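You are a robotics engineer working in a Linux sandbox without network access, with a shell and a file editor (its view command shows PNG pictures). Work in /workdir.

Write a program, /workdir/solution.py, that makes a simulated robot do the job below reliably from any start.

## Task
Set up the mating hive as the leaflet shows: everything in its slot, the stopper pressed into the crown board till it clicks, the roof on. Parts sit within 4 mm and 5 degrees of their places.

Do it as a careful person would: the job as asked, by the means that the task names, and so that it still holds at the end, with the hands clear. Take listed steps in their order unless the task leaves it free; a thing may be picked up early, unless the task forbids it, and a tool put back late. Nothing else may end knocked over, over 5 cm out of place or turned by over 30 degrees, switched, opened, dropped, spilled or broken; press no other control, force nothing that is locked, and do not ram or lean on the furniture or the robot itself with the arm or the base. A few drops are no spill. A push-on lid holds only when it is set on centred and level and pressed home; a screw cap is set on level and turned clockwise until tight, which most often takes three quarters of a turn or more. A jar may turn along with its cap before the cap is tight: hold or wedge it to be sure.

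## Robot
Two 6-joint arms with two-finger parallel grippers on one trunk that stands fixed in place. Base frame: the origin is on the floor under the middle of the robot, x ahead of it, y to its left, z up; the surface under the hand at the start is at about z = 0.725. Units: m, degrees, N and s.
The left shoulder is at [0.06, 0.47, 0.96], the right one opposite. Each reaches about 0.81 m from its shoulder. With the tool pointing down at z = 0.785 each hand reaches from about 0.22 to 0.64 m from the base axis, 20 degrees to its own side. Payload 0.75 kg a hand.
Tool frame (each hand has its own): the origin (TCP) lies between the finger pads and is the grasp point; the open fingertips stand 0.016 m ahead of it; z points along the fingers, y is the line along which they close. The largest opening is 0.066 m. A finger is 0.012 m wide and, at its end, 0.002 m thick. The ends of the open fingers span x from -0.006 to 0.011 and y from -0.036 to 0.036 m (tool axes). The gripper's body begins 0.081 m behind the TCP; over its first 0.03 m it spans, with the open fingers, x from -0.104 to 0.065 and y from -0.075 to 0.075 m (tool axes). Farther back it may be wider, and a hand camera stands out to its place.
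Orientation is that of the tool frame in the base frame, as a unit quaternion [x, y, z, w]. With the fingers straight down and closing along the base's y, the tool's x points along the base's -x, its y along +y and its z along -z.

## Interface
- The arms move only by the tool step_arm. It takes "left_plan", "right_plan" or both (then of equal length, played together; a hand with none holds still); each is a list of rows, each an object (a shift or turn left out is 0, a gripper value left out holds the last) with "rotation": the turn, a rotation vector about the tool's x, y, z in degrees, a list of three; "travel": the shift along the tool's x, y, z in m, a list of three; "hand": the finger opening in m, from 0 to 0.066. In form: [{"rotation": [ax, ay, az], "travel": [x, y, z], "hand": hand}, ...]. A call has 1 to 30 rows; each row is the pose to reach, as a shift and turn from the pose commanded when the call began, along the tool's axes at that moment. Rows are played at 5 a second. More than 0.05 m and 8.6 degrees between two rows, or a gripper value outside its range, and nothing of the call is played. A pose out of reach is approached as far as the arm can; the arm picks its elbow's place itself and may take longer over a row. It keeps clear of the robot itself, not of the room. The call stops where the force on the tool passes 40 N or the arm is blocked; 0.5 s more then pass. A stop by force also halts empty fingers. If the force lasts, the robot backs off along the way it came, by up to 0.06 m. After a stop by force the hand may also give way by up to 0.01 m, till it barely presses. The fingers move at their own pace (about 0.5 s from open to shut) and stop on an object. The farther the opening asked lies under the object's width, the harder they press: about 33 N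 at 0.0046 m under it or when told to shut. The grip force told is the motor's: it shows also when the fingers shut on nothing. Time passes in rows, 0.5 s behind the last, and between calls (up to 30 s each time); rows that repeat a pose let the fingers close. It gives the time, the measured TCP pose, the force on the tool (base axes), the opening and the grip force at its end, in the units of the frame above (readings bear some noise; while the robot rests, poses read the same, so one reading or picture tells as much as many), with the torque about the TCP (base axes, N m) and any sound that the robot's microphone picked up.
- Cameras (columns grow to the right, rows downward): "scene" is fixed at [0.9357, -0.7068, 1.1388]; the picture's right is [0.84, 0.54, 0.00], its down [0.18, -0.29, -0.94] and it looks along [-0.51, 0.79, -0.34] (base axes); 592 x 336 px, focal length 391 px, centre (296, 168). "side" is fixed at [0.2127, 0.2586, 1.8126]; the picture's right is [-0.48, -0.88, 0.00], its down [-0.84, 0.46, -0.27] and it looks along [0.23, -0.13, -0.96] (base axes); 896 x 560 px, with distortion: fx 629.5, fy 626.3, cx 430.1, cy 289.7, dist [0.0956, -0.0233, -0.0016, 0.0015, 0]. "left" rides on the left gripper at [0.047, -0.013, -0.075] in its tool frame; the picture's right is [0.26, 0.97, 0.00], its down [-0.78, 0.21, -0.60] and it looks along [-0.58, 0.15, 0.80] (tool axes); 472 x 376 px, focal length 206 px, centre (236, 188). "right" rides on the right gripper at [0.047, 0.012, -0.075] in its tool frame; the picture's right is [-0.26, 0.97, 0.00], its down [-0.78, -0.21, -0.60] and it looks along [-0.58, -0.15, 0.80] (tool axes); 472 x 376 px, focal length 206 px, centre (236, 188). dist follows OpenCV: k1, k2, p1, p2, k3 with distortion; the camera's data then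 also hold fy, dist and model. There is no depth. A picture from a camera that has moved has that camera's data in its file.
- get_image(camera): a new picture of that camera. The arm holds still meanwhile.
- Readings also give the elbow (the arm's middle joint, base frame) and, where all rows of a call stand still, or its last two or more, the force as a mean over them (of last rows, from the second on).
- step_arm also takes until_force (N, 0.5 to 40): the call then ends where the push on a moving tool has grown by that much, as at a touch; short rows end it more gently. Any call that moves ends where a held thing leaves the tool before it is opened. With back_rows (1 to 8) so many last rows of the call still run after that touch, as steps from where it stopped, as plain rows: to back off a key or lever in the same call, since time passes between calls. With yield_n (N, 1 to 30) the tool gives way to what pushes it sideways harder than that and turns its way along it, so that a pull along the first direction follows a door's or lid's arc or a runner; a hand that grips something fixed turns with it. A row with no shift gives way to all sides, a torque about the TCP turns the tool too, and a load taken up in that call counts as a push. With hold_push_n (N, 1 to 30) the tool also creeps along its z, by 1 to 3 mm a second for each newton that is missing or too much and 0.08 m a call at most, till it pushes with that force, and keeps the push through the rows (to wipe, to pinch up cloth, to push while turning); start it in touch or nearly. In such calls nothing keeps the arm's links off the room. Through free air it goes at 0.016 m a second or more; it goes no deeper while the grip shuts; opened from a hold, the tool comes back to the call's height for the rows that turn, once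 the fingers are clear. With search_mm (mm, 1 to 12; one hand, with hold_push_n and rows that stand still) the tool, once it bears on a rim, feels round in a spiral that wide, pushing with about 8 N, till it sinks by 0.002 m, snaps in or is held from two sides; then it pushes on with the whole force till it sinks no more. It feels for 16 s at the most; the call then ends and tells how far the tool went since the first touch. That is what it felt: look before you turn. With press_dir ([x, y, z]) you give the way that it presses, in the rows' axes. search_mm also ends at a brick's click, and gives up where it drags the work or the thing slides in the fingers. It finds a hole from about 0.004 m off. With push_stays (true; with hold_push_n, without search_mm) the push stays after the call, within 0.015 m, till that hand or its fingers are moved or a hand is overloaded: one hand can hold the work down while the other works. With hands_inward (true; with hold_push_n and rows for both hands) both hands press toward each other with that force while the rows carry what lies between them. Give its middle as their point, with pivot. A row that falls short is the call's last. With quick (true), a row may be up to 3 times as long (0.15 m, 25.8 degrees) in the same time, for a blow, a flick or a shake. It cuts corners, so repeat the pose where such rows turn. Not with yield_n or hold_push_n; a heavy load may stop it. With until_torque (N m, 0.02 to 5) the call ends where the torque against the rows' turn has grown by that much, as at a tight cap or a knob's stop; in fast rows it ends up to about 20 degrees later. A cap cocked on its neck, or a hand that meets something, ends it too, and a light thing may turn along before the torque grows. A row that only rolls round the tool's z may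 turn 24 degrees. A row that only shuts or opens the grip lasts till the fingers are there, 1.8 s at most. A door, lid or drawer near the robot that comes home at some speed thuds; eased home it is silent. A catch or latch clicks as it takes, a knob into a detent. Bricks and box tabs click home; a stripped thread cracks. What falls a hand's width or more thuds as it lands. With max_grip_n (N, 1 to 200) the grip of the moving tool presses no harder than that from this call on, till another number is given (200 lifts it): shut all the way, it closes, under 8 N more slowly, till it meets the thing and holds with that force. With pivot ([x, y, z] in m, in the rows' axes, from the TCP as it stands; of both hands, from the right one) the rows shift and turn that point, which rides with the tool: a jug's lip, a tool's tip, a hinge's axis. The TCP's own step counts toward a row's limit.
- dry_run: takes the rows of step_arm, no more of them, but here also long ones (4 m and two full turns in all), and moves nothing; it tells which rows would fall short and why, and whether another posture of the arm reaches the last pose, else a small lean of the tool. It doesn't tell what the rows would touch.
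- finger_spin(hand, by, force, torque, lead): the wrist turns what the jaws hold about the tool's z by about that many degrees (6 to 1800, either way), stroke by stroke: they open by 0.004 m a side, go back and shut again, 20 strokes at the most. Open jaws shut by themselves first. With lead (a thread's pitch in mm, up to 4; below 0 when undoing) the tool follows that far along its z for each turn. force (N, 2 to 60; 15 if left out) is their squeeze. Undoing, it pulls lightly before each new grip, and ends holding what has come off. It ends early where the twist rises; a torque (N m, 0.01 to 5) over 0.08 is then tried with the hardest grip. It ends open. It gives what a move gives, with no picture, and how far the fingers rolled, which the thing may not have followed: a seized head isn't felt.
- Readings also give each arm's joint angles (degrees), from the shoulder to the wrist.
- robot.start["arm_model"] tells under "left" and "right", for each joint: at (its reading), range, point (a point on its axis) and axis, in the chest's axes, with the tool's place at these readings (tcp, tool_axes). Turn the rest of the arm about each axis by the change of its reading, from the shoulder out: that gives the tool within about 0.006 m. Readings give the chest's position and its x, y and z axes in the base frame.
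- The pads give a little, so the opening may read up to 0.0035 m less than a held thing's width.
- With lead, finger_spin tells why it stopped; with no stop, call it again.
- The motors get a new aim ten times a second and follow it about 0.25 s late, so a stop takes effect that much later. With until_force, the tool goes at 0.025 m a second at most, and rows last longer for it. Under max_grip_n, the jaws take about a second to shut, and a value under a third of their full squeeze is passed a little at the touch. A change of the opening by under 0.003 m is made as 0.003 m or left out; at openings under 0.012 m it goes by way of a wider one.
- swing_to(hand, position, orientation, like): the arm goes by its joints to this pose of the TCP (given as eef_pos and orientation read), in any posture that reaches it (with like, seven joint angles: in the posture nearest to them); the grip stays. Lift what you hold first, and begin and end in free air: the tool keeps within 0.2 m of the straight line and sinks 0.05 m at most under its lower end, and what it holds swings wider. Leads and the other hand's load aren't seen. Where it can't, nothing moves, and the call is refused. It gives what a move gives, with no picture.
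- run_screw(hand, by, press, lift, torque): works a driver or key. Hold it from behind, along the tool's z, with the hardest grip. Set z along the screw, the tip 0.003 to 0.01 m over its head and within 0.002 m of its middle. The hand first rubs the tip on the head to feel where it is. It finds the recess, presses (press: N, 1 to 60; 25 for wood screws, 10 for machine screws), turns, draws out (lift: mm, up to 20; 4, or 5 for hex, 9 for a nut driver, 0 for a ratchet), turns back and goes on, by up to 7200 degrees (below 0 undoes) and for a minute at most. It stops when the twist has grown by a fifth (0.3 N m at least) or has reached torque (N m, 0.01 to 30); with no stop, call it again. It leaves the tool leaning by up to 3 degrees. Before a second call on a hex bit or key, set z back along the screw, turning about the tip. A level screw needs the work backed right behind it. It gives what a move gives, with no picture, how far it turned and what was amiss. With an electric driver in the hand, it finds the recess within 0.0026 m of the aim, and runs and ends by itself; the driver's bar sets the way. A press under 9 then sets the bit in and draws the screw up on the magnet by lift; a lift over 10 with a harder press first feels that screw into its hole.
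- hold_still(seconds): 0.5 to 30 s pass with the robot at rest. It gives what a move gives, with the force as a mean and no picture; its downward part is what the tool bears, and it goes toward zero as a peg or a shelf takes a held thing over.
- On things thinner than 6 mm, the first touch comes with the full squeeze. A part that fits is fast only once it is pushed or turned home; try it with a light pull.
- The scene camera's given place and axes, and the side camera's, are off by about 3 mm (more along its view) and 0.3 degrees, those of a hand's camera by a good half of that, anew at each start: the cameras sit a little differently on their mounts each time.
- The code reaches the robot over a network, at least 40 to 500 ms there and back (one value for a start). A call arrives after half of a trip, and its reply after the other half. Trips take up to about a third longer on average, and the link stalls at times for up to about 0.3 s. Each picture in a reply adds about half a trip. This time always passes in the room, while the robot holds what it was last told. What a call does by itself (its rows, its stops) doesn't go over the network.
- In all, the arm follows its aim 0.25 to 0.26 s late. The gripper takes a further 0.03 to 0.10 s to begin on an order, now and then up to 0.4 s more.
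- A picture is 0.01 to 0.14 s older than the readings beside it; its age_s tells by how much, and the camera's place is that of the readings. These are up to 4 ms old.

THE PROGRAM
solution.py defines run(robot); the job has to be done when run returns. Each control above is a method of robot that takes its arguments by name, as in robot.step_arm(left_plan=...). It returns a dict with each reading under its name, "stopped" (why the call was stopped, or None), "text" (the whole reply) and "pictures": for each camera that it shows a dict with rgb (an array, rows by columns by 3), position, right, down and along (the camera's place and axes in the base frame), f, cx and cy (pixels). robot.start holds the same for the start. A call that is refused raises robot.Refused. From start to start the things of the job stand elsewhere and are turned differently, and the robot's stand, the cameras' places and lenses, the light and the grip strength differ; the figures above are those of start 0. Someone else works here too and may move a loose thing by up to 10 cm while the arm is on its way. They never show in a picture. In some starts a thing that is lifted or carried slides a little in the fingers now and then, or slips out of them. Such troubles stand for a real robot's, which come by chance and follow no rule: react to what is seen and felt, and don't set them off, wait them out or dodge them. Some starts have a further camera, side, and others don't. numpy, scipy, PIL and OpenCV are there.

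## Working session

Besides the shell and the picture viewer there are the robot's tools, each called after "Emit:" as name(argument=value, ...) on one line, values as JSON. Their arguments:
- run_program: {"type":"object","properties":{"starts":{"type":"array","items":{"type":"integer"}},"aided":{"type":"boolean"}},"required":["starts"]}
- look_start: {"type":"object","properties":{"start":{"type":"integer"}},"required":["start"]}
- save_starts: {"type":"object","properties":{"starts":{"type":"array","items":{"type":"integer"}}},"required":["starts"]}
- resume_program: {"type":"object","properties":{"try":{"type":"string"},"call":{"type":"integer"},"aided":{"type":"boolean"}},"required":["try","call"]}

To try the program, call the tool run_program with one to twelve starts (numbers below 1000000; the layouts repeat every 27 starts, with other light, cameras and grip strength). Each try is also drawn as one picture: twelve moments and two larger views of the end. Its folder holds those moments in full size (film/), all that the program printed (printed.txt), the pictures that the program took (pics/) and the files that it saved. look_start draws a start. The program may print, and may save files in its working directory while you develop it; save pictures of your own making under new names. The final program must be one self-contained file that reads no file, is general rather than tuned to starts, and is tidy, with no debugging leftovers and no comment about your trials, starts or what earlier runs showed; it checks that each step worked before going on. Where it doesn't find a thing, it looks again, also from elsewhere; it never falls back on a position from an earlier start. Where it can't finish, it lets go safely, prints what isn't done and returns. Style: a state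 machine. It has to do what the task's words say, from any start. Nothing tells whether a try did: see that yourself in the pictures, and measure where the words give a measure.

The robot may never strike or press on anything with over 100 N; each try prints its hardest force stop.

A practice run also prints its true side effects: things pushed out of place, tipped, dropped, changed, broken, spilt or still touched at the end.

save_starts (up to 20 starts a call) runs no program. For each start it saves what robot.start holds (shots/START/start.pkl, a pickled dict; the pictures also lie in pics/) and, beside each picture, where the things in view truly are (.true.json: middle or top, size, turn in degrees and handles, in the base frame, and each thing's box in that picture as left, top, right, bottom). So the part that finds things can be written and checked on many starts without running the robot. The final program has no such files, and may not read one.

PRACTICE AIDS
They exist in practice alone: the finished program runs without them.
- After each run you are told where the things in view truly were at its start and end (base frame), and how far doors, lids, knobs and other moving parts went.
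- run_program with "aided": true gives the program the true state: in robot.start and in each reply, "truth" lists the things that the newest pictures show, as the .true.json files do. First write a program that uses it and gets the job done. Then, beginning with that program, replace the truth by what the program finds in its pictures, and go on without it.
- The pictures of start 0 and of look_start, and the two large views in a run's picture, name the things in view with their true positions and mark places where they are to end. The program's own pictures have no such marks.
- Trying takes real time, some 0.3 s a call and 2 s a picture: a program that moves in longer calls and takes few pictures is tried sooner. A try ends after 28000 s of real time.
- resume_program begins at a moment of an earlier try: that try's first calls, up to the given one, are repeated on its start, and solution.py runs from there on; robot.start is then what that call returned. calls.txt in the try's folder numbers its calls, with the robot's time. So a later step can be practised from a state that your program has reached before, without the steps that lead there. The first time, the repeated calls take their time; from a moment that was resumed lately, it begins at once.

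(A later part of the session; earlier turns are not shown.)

Emit:
run_program(starts=[1004,1005,1013,1014,1015,1016,1017,1018,1019,1020,1021,1022], aided=true)

```text
start 1004: the program ran to its end; ended at 1222 s after 628 calls; force stops 0; side effects: none; picture: runs/053_start1004/film.png
truly, at the start (base frame, m): mating hive middle [0.501, 0.044, 0.784], turned -90.0 degrees; fondant feeder middle [0.431, -0.129, 0.773], turned -94.0 degrees; comb frame middle [0.579, -0.156, 0.781], turned -94.0 degrees; comb frame middle [0.575, -0.2, 0.781], turned -94.0 degrees; comb frame middle [0.572, -0.244, 0.781], turned -94.0 degrees; comb frame middle [0.569, -0.288, 0.781], turned -94.0 degrees; queen excluder middle [0.566, -0.328, 0.786], turned -94.0 degrees; entrance slide middle [0.617, -0.029, 0.73], turned -148.0 degrees; crown board middle [0.617, 0.419, 0.736], turned -80.0 degrees; hive roof middle [0.399, 0.332, 0.758], turned -95.0 degrees; stopper middle [0.455, -0.366, 0.736], turned -75.0 degrees; slide holder middle [0.41, -0.25, 0.741], turned 0.0 degrees; frame holder middle [0.573, -0.24, 0.738], turned -94.0 degrees
truly, at the end (base frame, m): mating hive middle [0.376, 0.042, 0.784], turned -85.0 degrees; fondant feeder middle [0.393, -0.036, 0.785], turned 95.0 degrees; comb frame middle [0.385, 0.059, 0.793], turned -84.0 degrees; comb frame middle [0.389, 0.023, 0.793], turned -84.0 degrees; comb frame middle [0.383, 0.094, 0.793], turned -85.0 degrees; comb frame middle [0.379, 0.128, 0.793], turned -84.0 degrees; queen excluder middle [0.39, -0.002, 0.786], turned -85.0 degrees; entrance slide middle [0.305, 0.076, 0.765], turned -85.0 degrees; crown board middle [0.387, 0.044, 0.848], turned 95.0 degrees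; hive roof middle [0.386, 0.042, 0.862], turned 95.0 degrees; stopper middle [0.387, 0.044, 0.848], turned -95.0 degrees; slide holder middle [0.41, -0.25, 0.741], turned 0.0 degrees
The hive is set up x1 |  628  1222s END placed ['slide', 'exclud', 'feeder', 'fr1', 'fr2', 'fr3', 'fr4', 'board', 'stoppe', 'roof'] real 1097s

start 1005: the program ran to its end; ended at 974 s after 525 calls; force stops 0; side effects: none; picture: runs/053_start1005/film.png
truly, at the start (base frame, m): mating hive middle [0.354, 0.055, 0.784], turned 28.0 degrees; fondant feeder middle [0.248, -0.155, 0.773], turned -87.0 degrees; comb frame middle [0.477, -0.127, 0.781], turned -93.0 degrees; comb frame middle [0.475, -0.171, 0.781], turned -93.0 degrees; comb frame middle [0.473, -0.215, 0.781], turned -93.0 degrees; comb frame middle [0.471, -0.259, 0.781], turned -93.0 degrees; queen excluder middle [0.469, -0.299, 0.786], turned -93.0 degrees; entrance slide middle [0.268, -0.355, 0.73], turned 151.0 degrees; crown board middle [0.524, 0.316, 0.736], turned -90.0 degrees; hive roof middle [0.308, 0.359, 0.758], turned -80.0 degrees; stopper middle [0.524, -0.397, 0.736], turned 123.0 degrees; slide holder middle [0.31, -0.25, 0.741], turned 0.0 degrees; frame holder middle [0.473, -0.21, 0.738], turned -93.0 degrees; leaflet middle [0.724, 0.049, 0.858], turned -93.0 degrees
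truly, at the end (base frame, m): mating hive middle [0.329, 0.008, 0.784], turned 131.0 degrees; fondant feeder middle [0.268, 0.061, 0.785], turned 131.0 degrees; comb frame middle [0.33, -0.01, 0.793], turned 131.0 degrees; comb frame middle [0.307, 0.017, 0.793], turned -49.0 degrees; comb frame middle [0.353, -0.037, 0.793], turned 131.0 degrees; comb frame middle [0.377, -0.063, 0.793], turned 131.0 degrees; queen excluder middle [0.291, 0.037, 0.786], turned -49.0 degrees; entrance slide middle [0.407, 0.022, 0.765], turned 131.0 degrees; crown board middle [0.321, 0.001, 0.848], turned -49.0 degrees; hive roof middle [0.321, 0.0, 0.862], turned -49.0 degrees; stopper middle [0.321, 0.001, 0.848], turned -153.0 degrees; slide holder middle [0.31, -0.25, 0.741], turned 0.0 degrees; frame holder middle [0.473, -0.21, 0.738], turned -93.0 degrees
The hive is set up x1 |  525   974s END placed ['slide', 'exclud', 'feeder', 'fr1', 'fr2', 'fr3', 'fr4', 'board', 'stoppe', 'roof'] real 946s

start 1013: the program ran to its end; ended at 896 s after 527 calls; force stops 0; side effects: none; picture: runs/053_start1013/film.png
truly, at the start (base frame, m): mating hive middle [0.471, -0.036, 0.784], turned -88.0 degrees; fondant feeder middle [0.311, -0.113, 0.773], turned 150.0 degrees; comb frame middle [0.559, -0.246, 0.781], turned -92.0 degrees; comb frame middle [0.558, -0.29, 0.781], turned -92.0 degrees; comb frame middle [0.557, -0.334, 0.781], turned -92.0 degrees; comb frame middle [0.556, -0.378, 0.781], turned -92.0 degrees; queen excluder middle [0.555, -0.418, 0.786], turned -92.0 degrees; entrance slide middle [0.302, -0.327, 0.746], turned -32.0 degrees; crown board middle [0.646, 0.278, 0.736], turned 60.0 degrees; hive roof middle [0.358, 0.273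, 0.758], turned -84.0 degrees; stopper middle [0.401, -0.425, 0.736], turned 124.0 degrees; slide holder middle [0.29, -0.28, 0.741], turned 33.0 degrees; frame holder middle [0.557, -0.329, 0.738], turned -92.0 degrees
truly, at the end (base frame, m): mating hive middle [0.427, -0.022, 0.784], turned -72.0 degrees; fondant feeder middle [0.463, -0.093, 0.785], turned -72.0 degrees; comb frame middle [0.434, -0.003, 0.793], turned -72.0 degrees; comb frame middle [0.443, -0.038, 0.793], turned 108.0 degrees; comb frame middle [0.423, 0.029, 0.793], turned -72.0 degrees; comb frame middle [0.411, 0.062, 0.793], turned -72.0 degrees; queen excluder middle [0.452, -0.062, 0.786], turned 108.0 degrees; entrance slide middle [0.351, -0.005, 0.765], turned -72.0 degrees; crown board middle [0.438, -0.018, 0.848], turned -72.0 degrees; hive roof middle [0.438, -0.018, 0.862], turned 109.0 degrees; stopper middle [0.438, -0.018, 0.848], turned -82.0 degrees; slide holder middle [0.29, -0.28, 0.741], turned 33.0 degrees; frame holder middle [0.557, -0.329, 0.738], turned -92.0 degrees
The hive is set up x1 |  527   896s END placed ['slide', 'exclud', 'feeder', 'fr1', 'fr2', 'fr3', 'fr4', 'board', 'stoppe', 'roof'] real 940s

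start 1014: the program ran to its end; ended at 1044 s after 600 calls; force stops 0; side effects: none; picture: runs/053_start1014/film.png
truly, at the start (base frame, m): mating hive middle [0.462, 0.028, 0.784], turned 178.0 degrees; fondant feeder middle [0.358, -0.14, 0.773], turned -39.0 degrees; comb frame middle [0.502, -0.155, 0.781], turned -81.0 degrees; comb frame middle [0.509, -0.198, 0.781], turned -81.0 degrees; comb frame middle [0.516, -0.242, 0.781], turned -81.0 degrees; comb frame middle [0.522, -0.285, 0.781], turned -81.0 degrees; queen excluder middle [0.529, -0.325, 0.786], turned -81.0 degrees; entrance slide middle [0.31, -0.453, 0.73], turned 10.0 degrees; crown board middle [0.558, 0.292, 0.736], turned -105.0 degrees; hive roof middle [0.343, 0.313, 0.758], turned -104.0 degrees; stopper middle [0.532, -0.384, 0.736], turned 77.0 degrees; slide holder middle [0.36, -0.3, 0.741], turned 0.0 degrees; frame holder middle [0.515, -0.237, 0.738], turned -81.0 degrees
truly, at the end (base frame, m): mating hive middle [0.352, 0.025, 0.784], turned 164.0 degrees; fondant feeder middle [0.274, 0.036, 0.785], turned -16.0 degrees; comb frame middle [0.364, 0.01, 0.793], turned -17.0 degrees; comb frame middle [0.33, 0.019, 0.793], turned 164.0 degrees; comb frame middle [0.398, 0.001, 0.793], turned 164.0 degrees; comb frame middle [0.431, -0.01, 0.793], turned 164.0 degrees; queen excluder middle [0.306, 0.027, 0.786], turned 164.0 degrees; entrance slide middle [0.409, 0.078, 0.765], turned 164.0 degrees; crown board middle [0.349, 0.013, 0.848], turned -16.0 degrees; hive roof middle [0.348, 0.013, 0.862], turned -17.0 degrees; stopper middle [0.349, 0.013, 0.848], turned 148.0 degrees; slide holder middle [0.36, -0.3, 0.741], turned 0.0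 degrees; frame holder middle [0.515, -0.237, 0.738], turned -81.0 degrees
Trouble: the right arm was stopped (stopped in row 7 (right hand): the x1; The hive is set up x1 |  600  1044s END placed ['slide', 'exclud', 'feeder', 'fr1', 'fr2', 'fr3', 'fr4', 'board', 'stoppe', 'roof'] real 994s

start 1015: the program ran to its end; ended at 1051 s after 567 calls; force stops 0; side effects: none; picture: runs/053_start1015/film.png
truly, at the start (base frame, m): mating hive middle [0.454, 0.155, 0.784], turned -82.0 degrees; fondant feeder middle [0.305, 0.083, 0.773], turned 170.0 degrees; comb frame middle [0.463, -0.033, 0.781], turned -80.0 degrees; comb frame middle [0.471, -0.076, 0.781], turned -80.0 degrees; comb frame middle [0.479, -0.119, 0.781], turned -80.0 degrees; comb frame middle [0.487, -0.163, 0.781], turned -80.0 degrees; queen excluder middle [0.494, -0.202, 0.786], turned -80.0 degrees; entrance slide middle [0.262, -0.074, 0.73], turned -147.0 degrees; crown board middle [0.496, 0.463, 0.736], turned -106.0 degrees; hive roof middle [0.305, 0.46, 0.758], turned -86.0 degrees; stopper middle [0.294, -0.263, 0.736], turned 27.0 degrees; leaflet middle [0.725, 0.086, 0.858], turned -81.0 degrees
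truly, at the end (base frame, m): mating hive middle [0.462, 0.141, 0.784], turned -39.0 degrees; fondant feeder middle [0.529, 0.098, 0.785], turned -39.0 degrees; comb frame middle [0.456, 0.159, 0.793], turned -40.0 degrees; comb frame middle [0.485, 0.137, 0.793], turned -39.0 degrees; comb frame middle [0.429, 0.181, 0.793], turned -39.0 degrees; comb frame middle [0.403, 0.203, 0.793], turned 140.0 degrees; queen excluder middle [0.505, 0.121, 0.786], turned -39.0 degrees; entrance slide middle [0.388, 0.115, 0.765], turned -39.0 degrees; crown board middle [0.469, 0.148, 0.848], turned -39.0 degrees; hive roof middle [0.469, 0.15, 0.862], turned 140.0 degrees; stopper middle [0.469, 0.148, 0.848], turned -83.0 degrees; slide holder middle [0.31, -0.15, 0.741], turned 0.0 degrees
The hive is set up x1 |  567  1051s END placed ['slide', 'exclud', 'feeder', 'fr1', 'fr2', 'fr3', 'fr4', 'board', 'stoppe', 'roof'] real 1027s

start 1016: the program ran to its end; ended at 861 s after 468 calls; force stops 0; side effects: none; picture: runs/053_start1016/film.png
truly, at the start (base frame, m): mating hive middle [0.373, -0.036, 0.784], turned -170.0 degrees; fondant feeder middle [0.261, -0.201, 0.773], turned -96.0 degrees; comb frame middle [0.498, -0.195, 0.781], turned -102.0 degrees; comb frame middle [0.489, -0.238, 0.781], turned -102.0 degrees; comb frame middle [0.479, -0.281, 0.781], turned -102.0 degrees; comb frame middle [0.47, -0.324, 0.781], turned -102.0 degrees; queen excluder middle [0.461, -0.363, 0.786], turned -102.0 degrees; entrance slide middle [0.44, -0.433, 0.73], turned -130.0 degrees; crown board middle [0.465, 0.207, 0.736], turned -104.0 degrees; hive roof middle [0.276, 0.276, 0.758], turned -92.0 degrees; stopper middle [0.232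, -0.38, 0.736], turned -12.0 degrees; slide holder middle [0.31, -0.3, 0.741], turned 0.0 degrees; frame holder middle [0.48, -0.277, 0.738], turned -102.0 degrees; leaflet middle [0.724, -0.015, 0.858], turned -89.0 degrees
truly, at the end (base frame, m): mating hive middle [0.375, -0.036, 0.784], turned -170.0 degrees; fondant feeder middle [0.298, -0.06, 0.785], turned -171.0 degrees; comb frame middle [0.392, -0.044, 0.793], turned -170.0 degrees; comb frame middle [0.357, -0.049, 0.793], turned -171.0 degrees; comb frame middle [0.425, -0.039, 0.793], turned -171.0 degrees; comb frame middle [0.46, -0.033, 0.793], turned -170.0 degrees; queen excluder middle [0.331, -0.054, 0.786], turned -170.0 degrees; entrance slide middle [0.404, 0.037, 0.765], turned -170.0 degrees; crown board middle [0.376, -0.047, 0.848], turned 10.0 degrees; hive roof middle [0.376, -0.045, 0.862], turned -171.0 degrees; stopper middle [0.376, -0.047, 0.848], turned -32.0 degrees; slide holder middle [0.31, -0.3, 0.741], turned 0.0 degrees; frame holder middle [0.48, -0.277, 0.738], turned -102.0 degrees
The hive is set up x1 |  468   861s END placed ['slide', 'exclud', 'feeder', 'fr1', 'fr2', 'fr3', 'fr4', 'board', 'stoppe', 'roof'] real 900s

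start 1017: the program ran to its end; ended at 1247 s after 611 calls; force stops 0; side effects: none; picture: runs/053_start1017/film.png
truly, at the start (base frame, m): mating hive middle [0.338, 0.108, 0.784], turned -150.0 degrees; fondant feeder middle [0.494, -0.401, 0.773], turned 46.0 degrees; comb frame middle [0.453, -0.109, 0.781], turned -85.0 degrees; comb frame middle [0.457, -0.153, 0.781], turned -85.0 degrees; comb frame middle [0.461, -0.197, 0.781], turned -85.0 degrees; comb frame middle [0.465, -0.241, 0.781], turned -85.0 degrees; queen excluder middle [0.468, -0.28, 0.786], turned -85.0 degrees; entrance slide middle [0.3, -0.115, 0.73], turned 23.0 degrees; crown board middle [0.586, 0.379, 0.736], turned 23.0 degrees; hive roof middle [0.289, 0.396, 0.758], turned -81.0 degrees; stopper middle [0.613, -0.248, 0.736], turned -134.0 degrees; slide holder middle [0.31, -0.2, 0.741], turned 0.0 degrees; frame holder middle [0.461, -0.192, 0.738], turned -85.0 degrees; leaflet middle [0.706, 0.04, 0.858], turned -101.0 degrees
truly, at the end (base frame, m): mating hive middle [0.341, 0.045, 0.784], turned 178.0 degrees; fondant feeder middle [0.262, 0.038, 0.785], turned -2.0 degrees; comb frame middle [0.356, 0.034, 0.793], turned -2.0 degrees; comb frame middle [0.32, 0.034, 0.793], turned -2.0 degrees; comb frame middle [0.39, 0.033, 0.793], turned 178.0 degrees; comb frame middle [0.425, 0.031, 0.793], turned -2.0 degrees; queen excluder middle [0.295, 0.035, 0.786], turned -2.0 degrees; entrance slide middle [0.382, 0.111, 0.765], turned 178.0 degrees; crown board middle [0.339, 0.034, 0.848], turned 178.0 degrees; hive roof middle [0.339, 0.034, 0.862], turned -2.0 degrees; stopper middle [0.339, 0.034, 0.848], turned -130.0 degrees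; slide holder middle [0.31, -0.2, 0.741], turned 0.0 degrees; frame holder middle [0.461, -0.192, 0.738], turned -85.0 degrees
Trouble: the right arm was stopped (stopped in row 6 (right hand): the x1; Trouble: not where it was: mating hive x1; The hive is set up x1 |  611  1247s END placed ['slide', 'exclud', 'feeder', 'fr1', 'fr2', 'fr3', 'fr4', 'board', 'stoppe', 'roof'] real 1088s

start 1018: the program ran to its end; ended at 971 s after 543 calls; force stops 0; side effects: none; picture: runs/053_start1018/film.png
truly, at the start (base frame, m): mating hive middle [0.389, 0.005, 0.784], turned -13.0 degrees; fondant feeder middle [0.337, -0.197, 0.773], turned -84.0 degrees; comb frame middle [0.504, -0.181, 0.781], turned -93.0 degrees; comb frame middle [0.502, -0.225, 0.781], turned -93.0 degrees; comb frame middle [0.5, -0.269, 0.781], turned -93.0 degrees; comb frame middle [0.498, -0.313, 0.781], turned -93.0 degrees; queen excluder middle [0.496, -0.353, 0.786], turned -93.0 degrees; entrance slide middle [0.514, -0.42, 0.73], turned 157.0 degrees; crown board middle [0.464, 0.268, 0.736], turned -92.0 degrees; hive roof middle [0.294, 0.303, 0.758], turned -97.0 degrees; stopper middle [0.327, -0.472, 0.736], turned -54.0 degrees; frame holder middle [0.5, -0.265, 0.738], turned -93.0 degrees; slide holder middle [0.31, -0.3, 0.741], turned 0.0 degrees; syrup bottle middle [0.79, -0.53, 0.855], turned -78.0 degrees
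truly, at the end (base frame, m): mating hive middle [0.357, -0.008, 0.784], turned -48.0 degrees; fondant feeder middle [0.418, -0.06, 0.785], turned 132.0 degrees; comb frame middle [0.356, 0.01, 0.793], turned 132.0 degrees; comb frame middle [0.379, -0.017, 0.793], turned 132.0 degrees; comb frame middle [0.333, 0.036, 0.793], turned 132.0 degrees; comb frame middle [0.31, 0.062, 0.793], turned 132.0 degrees; queen excluder middle [0.396, -0.035, 0.786], turned 132.0 degrees; entrance slide middle [0.281, -0.024, 0.765], turned -48.0 degrees; crown board middle [0.366, -0.001, 0.848], turned 132.0 degrees; hive roof middle [0.365, 0.001, 0.862], turned -48.0 degrees; stopper middle [0.366, -0.001, 0.848], turned 9.0 degrees; slide holder middle [0.31, -0.3, 0.741], turned 0.0 degrees; frame holder middle [0.5, -0.265, 0.738], turned -93.0 degrees
The hive is set up x1 |  543   971s END placed ['slide', 'exclud', 'feeder', 'fr1', 'fr2', 'fr3', 'fr4', 'board', 'stoppe', 'roof'] real 963s

start 1019: the program ran to its end; ended at 1026 s after 582 calls; force stops 0; side effects: none; picture: runs/053_start1019/film.png
truly, at the start (base frame, m): mating hive middle [0.401, 0.112, 0.784], turned -88.0 degrees; fondant feeder middle [0.28, -0.083, 0.773], turned 108.0 degrees; comb frame middle [0.481, -0.134, 0.781], turned -92.0 degrees; comb frame middle [0.48, -0.178, 0.781], turned -92.0 degrees; comb frame middle [0.478, -0.222, 0.781], turned -92.0 degrees; comb frame middle [0.476, -0.266, 0.781], turned -92.0 degrees; queen excluder middle [0.475, -0.306, 0.786], turned -92.0 degrees; entrance slide middle [0.266, -0.303, 0.73], turned 43.0 degrees; crown board middle [0.558, 0.479, 0.736], turned 5.0 degrees; hive roof middle [0.316, 0.405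, 0.758], turned -90.0 degrees; stopper middle [0.393, -0.431, 0.736], turned 89.0 degrees; frame holder middle [0.478, -0.218, 0.738], turned -92.0 degrees; slide holder middle [0.31, -0.2, 0.741], turned 0.0 degrees; leaflet middle [0.73, 0.069, 0.858], turned -77.0 degrees
truly, at the end (base frame, m): mating hive middle [0.352, 0.05, 0.784], turned -38.0 degrees; fondant feeder middle [0.422, 0.01, 0.785], turned 143.0 degrees; comb frame middle [0.347, 0.068, 0.793], turned -37.0 degrees; comb frame middle [0.375, 0.047, 0.793], turned -38.0 degrees; comb frame middle [0.319, 0.09, 0.793], turned -38.0 degrees; comb frame middle [0.292, 0.111, 0.793], turned -37.0 degrees; queen excluder middle [0.394, 0.031, 0.786], turned -38.0 degrees; entrance slide middle [0.279, 0.021, 0.765], turned -38.0 degrees; crown board middle [0.358, 0.059, 0.848], turned -37.0 degrees; hive roof middle [0.358, 0.06, 0.862], turned -38.0 degrees; stopper middle [0.358, 0.059, 0.848], turned -84.0 degrees; slide holder middle [0.31, -0.2, 0.741], turned 0.0 degrees; frame holder middle [0.478, -0.218, 0.738], turned -92.0 degrees
Trouble: the right arm was stopped (stopped in row 28 (left hand): the x1; The hive is set up x1 |  582  1026s END placed ['slide', 'exclud', 'feeder', 'fr1', 'fr2', 'fr3', 'fr4', 'board', 'stoppe', 'roof'] real 987s

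start 1020: the program ran to its end; ended at 1072 s after 530 calls; force stops 0; side effects: none; picture: runs/053_start1020/film.png
truly, at the start (base frame, m): mating hive middle [0.45, -0.002, 0.784], turned 57.0 degrees; fondant feeder middle [0.294, -0.208, 0.773], turned -99.0 degrees; comb frame middle [0.492, -0.232, 0.781], turned -109.0 degrees; comb frame middle [0.478, -0.274, 0.781], turned -109.0 degrees; comb frame middle [0.464, -0.316, 0.781], turned -109.0 degrees; comb frame middle [0.45, -0.357, 0.781], turned -109.0 degrees; queen excluder middle [0.437, -0.395, 0.786], turned -109.0 degrees; entrance slide middle [0.276, -0.117, 0.73], turned -103.0 degrees; crown board middle [0.555, 0.378, 0.736], turned -146.0 degrees; hive roof middle [0.312, 0.284, 0.758], turned -94.0 degrees; stopper middle [0.323, -0.387, 0.736], turned -96.0 degrees; slide holder middle [0.31, -0.3, 0.741], turned 0.0 degrees; frame holder middle [0.465, -0.311, 0.738], turned -109.0 degrees; leaflet middle [0.715, -0.076, 0.858], turned -85.0 degrees
truly, at the end (base frame, m): mating hive middle [0.392, -0.01, 0.784], turned -59.0 degrees; fondant feeder middle [0.441, -0.073, 0.785], turned -59.0 degrees; comb frame middle [0.394, 0.008, 0.793], turned 121.0 degrees; comb frame middle [0.412, -0.021, 0.793], turned -59.0 degrees; comb frame middle [0.377, 0.039, 0.793], turned -59.0 degrees; comb frame middle [0.358, 0.068, 0.793], turned 121.0 degrees; queen excluder middle [0.426, -0.043, 0.786], turned -59.0 degrees; entrance slide middle [0.314, -0.01, 0.765], turned -59.0 degrees; crown board middle [0.401, -0.004, 0.848], turned -59.0 degrees; hive roof middle [0.401, -0.003, 0.862], turned 121.0 degrees; stopper middle [0.401, -0.004, 0.848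], turned 121.0 degrees; slide holder middle [0.31, -0.3, 0.741], turned 0.0 degrees; frame holder middle [0.465, -0.311, 0.738], turned -109.0 degrees
The hive is set up x1 |  530  1072s END placed ['slide', 'exclud', 'feeder', 'fr1', 'fr2', 'fr3', 'fr4', 'board', 'stoppe', 'roof'] real 1003s

start 1021: the program ran to its end; ended at 1250 s after 537 calls; force stops 0; side effects: none; picture: runs/053_start1021/film.png
truly, at the start (base frame, m): mating hive middle [0.482, 0.089, 0.784], turned 36.0 degrees; fondant feeder middle [0.386, -0.111, 0.773], turned -98.0 degrees; comb frame middle [0.586, -0.097, 0.781], turned -94.0 degrees; comb frame middle [0.583, -0.141, 0.781], turned -94.0 degrees; comb frame middle [0.58, -0.185, 0.781], turned -94.0 degrees; comb frame middle [0.578, -0.229, 0.781], turned -94.0 degrees; queen excluder middle [0.575, -0.269, 0.786], turned -94.0 degrees; entrance slide middle [0.543, -0.348, 0.73], turned -59.0 degrees; crown board middle [0.62, 0.407, 0.736], turned -100.0 degrees; hive roof middle [0.415, 0.429, 0.758], turned -101.0 degrees; stopper middle [0.474, -0.384, 0.736], turned 26.0 degrees; slide holder middle [0.41, -0.2, 0.741], turned 0.0 degrees; frame holder middle [0.581, -0.18, 0.738], turned -94.0 degrees
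truly, at the end (base frame, m): mating hive middle [0.392, 0.064, 0.784], turned -71.0 degrees; fondant feeder middle [0.429, -0.008, 0.785], turned -71.0 degrees; comb frame middle [0.398, 0.082, 0.793], turned -70.0 degrees; comb frame middle [0.41, 0.049, 0.793], turned -71.0 degrees; comb frame middle [0.387, 0.115, 0.793], turned -71.0 degrees; comb frame middle [0.375, 0.148, 0.793], turned 110.0 degrees; queen excluder middle [0.419, 0.025, 0.786], turned -71.0 degrees; entrance slide middle [0.316, 0.079, 0.765], turned -71.0 degrees; crown board middle [0.402, 0.068, 0.848], turned 109.0 degrees; hive roof middle [0.402, 0.068, 0.862], turned -71.0 degrees; stopper middle [0.402, 0.068, 0.848], turned -154.0 degrees; slide holder middle [0.41, -0.2, 0.741], turned 0.0 degrees
The hive is set up x1 |  537  1250s END placed ['slide', 'exclud', 'feeder', 'fr1', 'fr2', 'fr3', 'fr4', 'board', 'stoppe', 'roof'] real 1052s

start 1022: the program ran to its end; ended at 1017 s after 543 calls; force stops 0; side effects: none; picture: runs/053_start1022/film.png
truly, at the start (base frame, m): mating hive middle [0.412, -0.015, 0.784], turned -98.0 degrees; fondant feeder middle [0.231, -0.092, 0.773], turned -163.0 degrees; comb frame middle [0.44, -0.185, 0.781], turned -90.0 degrees; comb frame middle [0.44, -0.229, 0.781], turned -90.0 degrees; comb frame middle [0.44, -0.273, 0.781], turned -90.0 degrees; comb frame middle [0.44, -0.317, 0.781], turned -90.0 degrees; queen excluder middle [0.44, -0.357, 0.786], turned -90.0 degrees; entrance slide middle [0.282, -0.43, 0.73], turned 148.0 degrees; crown board middle [0.494, 0.31, 0.736], turned -85.0 degrees; hive roof middle [0.302, 0.283, 0.758], turned -78.0 degrees; stopper middle [0.471, -0.411, 0.736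], turned -160.0 degrees; slide holder middle [0.31, -0.3, 0.741], turned 0.0 degrees; frame holder middle [0.44, -0.269, 0.738], turned -90.0 degrees
truly, at the end (base frame, m): mating hive middle [0.368, -0.028, 0.784], turned -75.0 degrees; fondant feeder middle [0.4, -0.102, 0.785], turned -75.0 degrees; comb frame middle [0.374, -0.012, 0.793], turned -75.0 degrees; comb frame middle [0.384, -0.044, 0.793], turned -75.0 degrees; comb frame middle [0.366, 0.023, 0.793], turned -75.0 degrees; comb frame middle [0.356, 0.056, 0.793], turned -75.0 degrees; queen excluder middle [0.391, -0.069, 0.786], turned -75.0 degrees; entrance slide middle [0.293, -0.008, 0.765], turned -75.0 degrees; crown board middle [0.378, -0.026, 0.848], turned -75.0 degrees; hive roof middle [0.377, -0.024, 0.862], turned 105.0 degrees; stopper middle [0.378, -0.026, 0.848], turned -12.0 degrees; slide holder middle [0.31, -0.3, 0.741], turned 0.0 degrees; frame holder middle [0.44, -0.269, 0.738], turned -90.0 degrees
The hive is set up x1 |  543  1017s END placed ['slide', 'exclud', 'feeder', 'fr1', 'fr2', 'fr3', 'fr4', 'board', 'stoppe', 'roof'] real 974s
```

```bash
cd /workdir/dev; ls; ls ../runs | tail -5; cat ../solution.py | head -40; wc -l main.py
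```

```text
__pycache__
build.sh
c1.pkl
c1.py
c2.py
cal.py
cal2.py
calls.py
cases
common.py
dev.py
drop.py
dt.sh
e1.pkl
e1.py
e2.py
e3.py
edit.py
ex.py
f1.py
fd.py
fin.py
hs.py
j1.pkl
j1.py
j2.pkl
j2.py
j3.py
j4.py
j5.pkl
j5.py
j6.py
jc.py
jj.py
k1.pkl
k1.py
k2.py
k3.py
k4.py
k5.py
kin.py
lg.sh
lint.py
m1.py
m2.py
m3.py
m4.py
main.py
meas.py
meas2.py
ovs.sh
p1.py
p2.py
p3.py
p4.py
pp.py
pr.sh
r1.py
r2.py
rematch.py
room.py
rows.py
rum.py
s1.py
s2.py
s3.py
s4.pkl
s4.py
s5.py
s6.py
show.py
sp.py
src
src_bak_0850
st.sh
stub.sh
sv.py
t1.py
t2.py
t3.py
t4.py
t5.py
vis.py
w1.py
world.py
x1.py
x2.py
x3.py
x4.py
x5.py
zz.py
053_start1018
053_start1019
053_start1020
053_start1021
053_start1022
import sys; sys.path.insert(0,'/workdir/dev')
import dev
def run(robot): dev.run(robot,None)
2390 main.py
```

```bash
cd /workdir/dev; python sp.py 053; python fin.py 053
```

```text
053_start1004 tilt 15 grip dz 16.5 7N:15.4/0/5 17N:13.7/-2/3 SNAP
053_start1005 tilt 0 grip dz 18.0 5N:17.3/0/1 7N:17.2/0/1 17N:17.1/-1/1 26N:16.3/-2/1 SNAP
053_start1013 tilt 15 grip dz 17.1 7N:16.1/0/1 17N:15.8/-1/1 22N:14.8/-2/1 SNAP
053_start1014 tilt 0 grip dz 16.0 8N:14.0/0/4 16N:12.9/-1/4 22N:11.1/-2/0 SNAP
053_start1015 tilt 45 grip dz 13.4 13N:18.6/-1/0 20N:17.6/-2/0 SNAP
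053_start1016 tilt 15 grip dz 14.2 7N:10.7/0/1 18N:10.3/-1/1 23N:9.5/-2/1 SNAP
053_start1017 tilt 15 grip dz 15.3 12N:14.9/-1/1 17N:14.8/-1/1 26N:13.3/-2/0 SNAP
053_start1018 tilt 0 grip dz 18.2 7N:17.4/0/4 16N:16.6/-1/3 20N:16.0/-2/0 SNAP
053_start1019 tilt 15 grip dz 16.8 7N:13.7/0/4 16N:12.5/-2/4 SNAP
053_start1020 tilt 15 grip dz 18.2 12N:15.2/-1/1 16N:14.5/-2/1 SNAP
053_start1021 tilt 30 grip dz 11.0 10N:11.3/0/1 18N:11.0/-1/0 23N:9.8/-2/0 SNAP
053_start1022 tilt 0 grip dz 18.2 8N:18.7/0/2 17N:18.2/-1/2 19N:17.4/-2/2 SNAP
board 12 med [ -0.2  -0.1 123.    0.    0. ] min [ -1.   -1.2 123.    0.    0. ] max [  1.6   1.4 123.    1.    0. ]
excluder 12 med [45.7  0.2 61.   0.   0. ] min [44.8 -1.3 61.   0.   0. ] max [46.8  1.8 61.   0.   0. ]
feeder 12 med [79.3 -0.3 60.   0.   0. ] min [78.  -2.3 60.  -1.   0. ] max [80.1  1.3 60.   1.   0. ]
frame0 12 med [-84.8   0.1  68.    0.    0. ] min [-85.6  -0.9  68.   -1.    0. ] max [-83.5   0.9  68.    1.    0. ]
frame1 12 med [-49.8   0.5  68.    0.    0. ] min [-51.2  -0.7  68.   -1.    0. ] max [-48.7   1.4  68.    0.    0. ]
frame2 12 med [-15.2   0.   68.    0.    0. ] min [-16.2  -1.1  68.   -1.    0. ] max [-13.9   1.5  68.    1.    0. ]
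frame3 12 med [20.1  0.3 68.   0.   0. ] min [19.5 -1.3 68.  -1.   0. ] max [21.4  1.1 68.   1.   0. ]
roof 12 med [ -0.5   0.3 137.    0.    0. ] min [ -1.5  -2.  137.   -1.    0. ] max [  1.6   1.6 137.    1.    0. ]
slide 12 med [-39.9 -78.1  40.    0.    3. ] min [-41.2 -79.1  40.    0.    1. ] max [-38.7 -77.7  40.    0.    3. ]
stopper 12 med [ -0.2  -0.1 123.  -10.    0. ] min [ -1.   -1.2 123.  -83.    0. ] max [  1.6   1.4 123.   76.    0. ]
```

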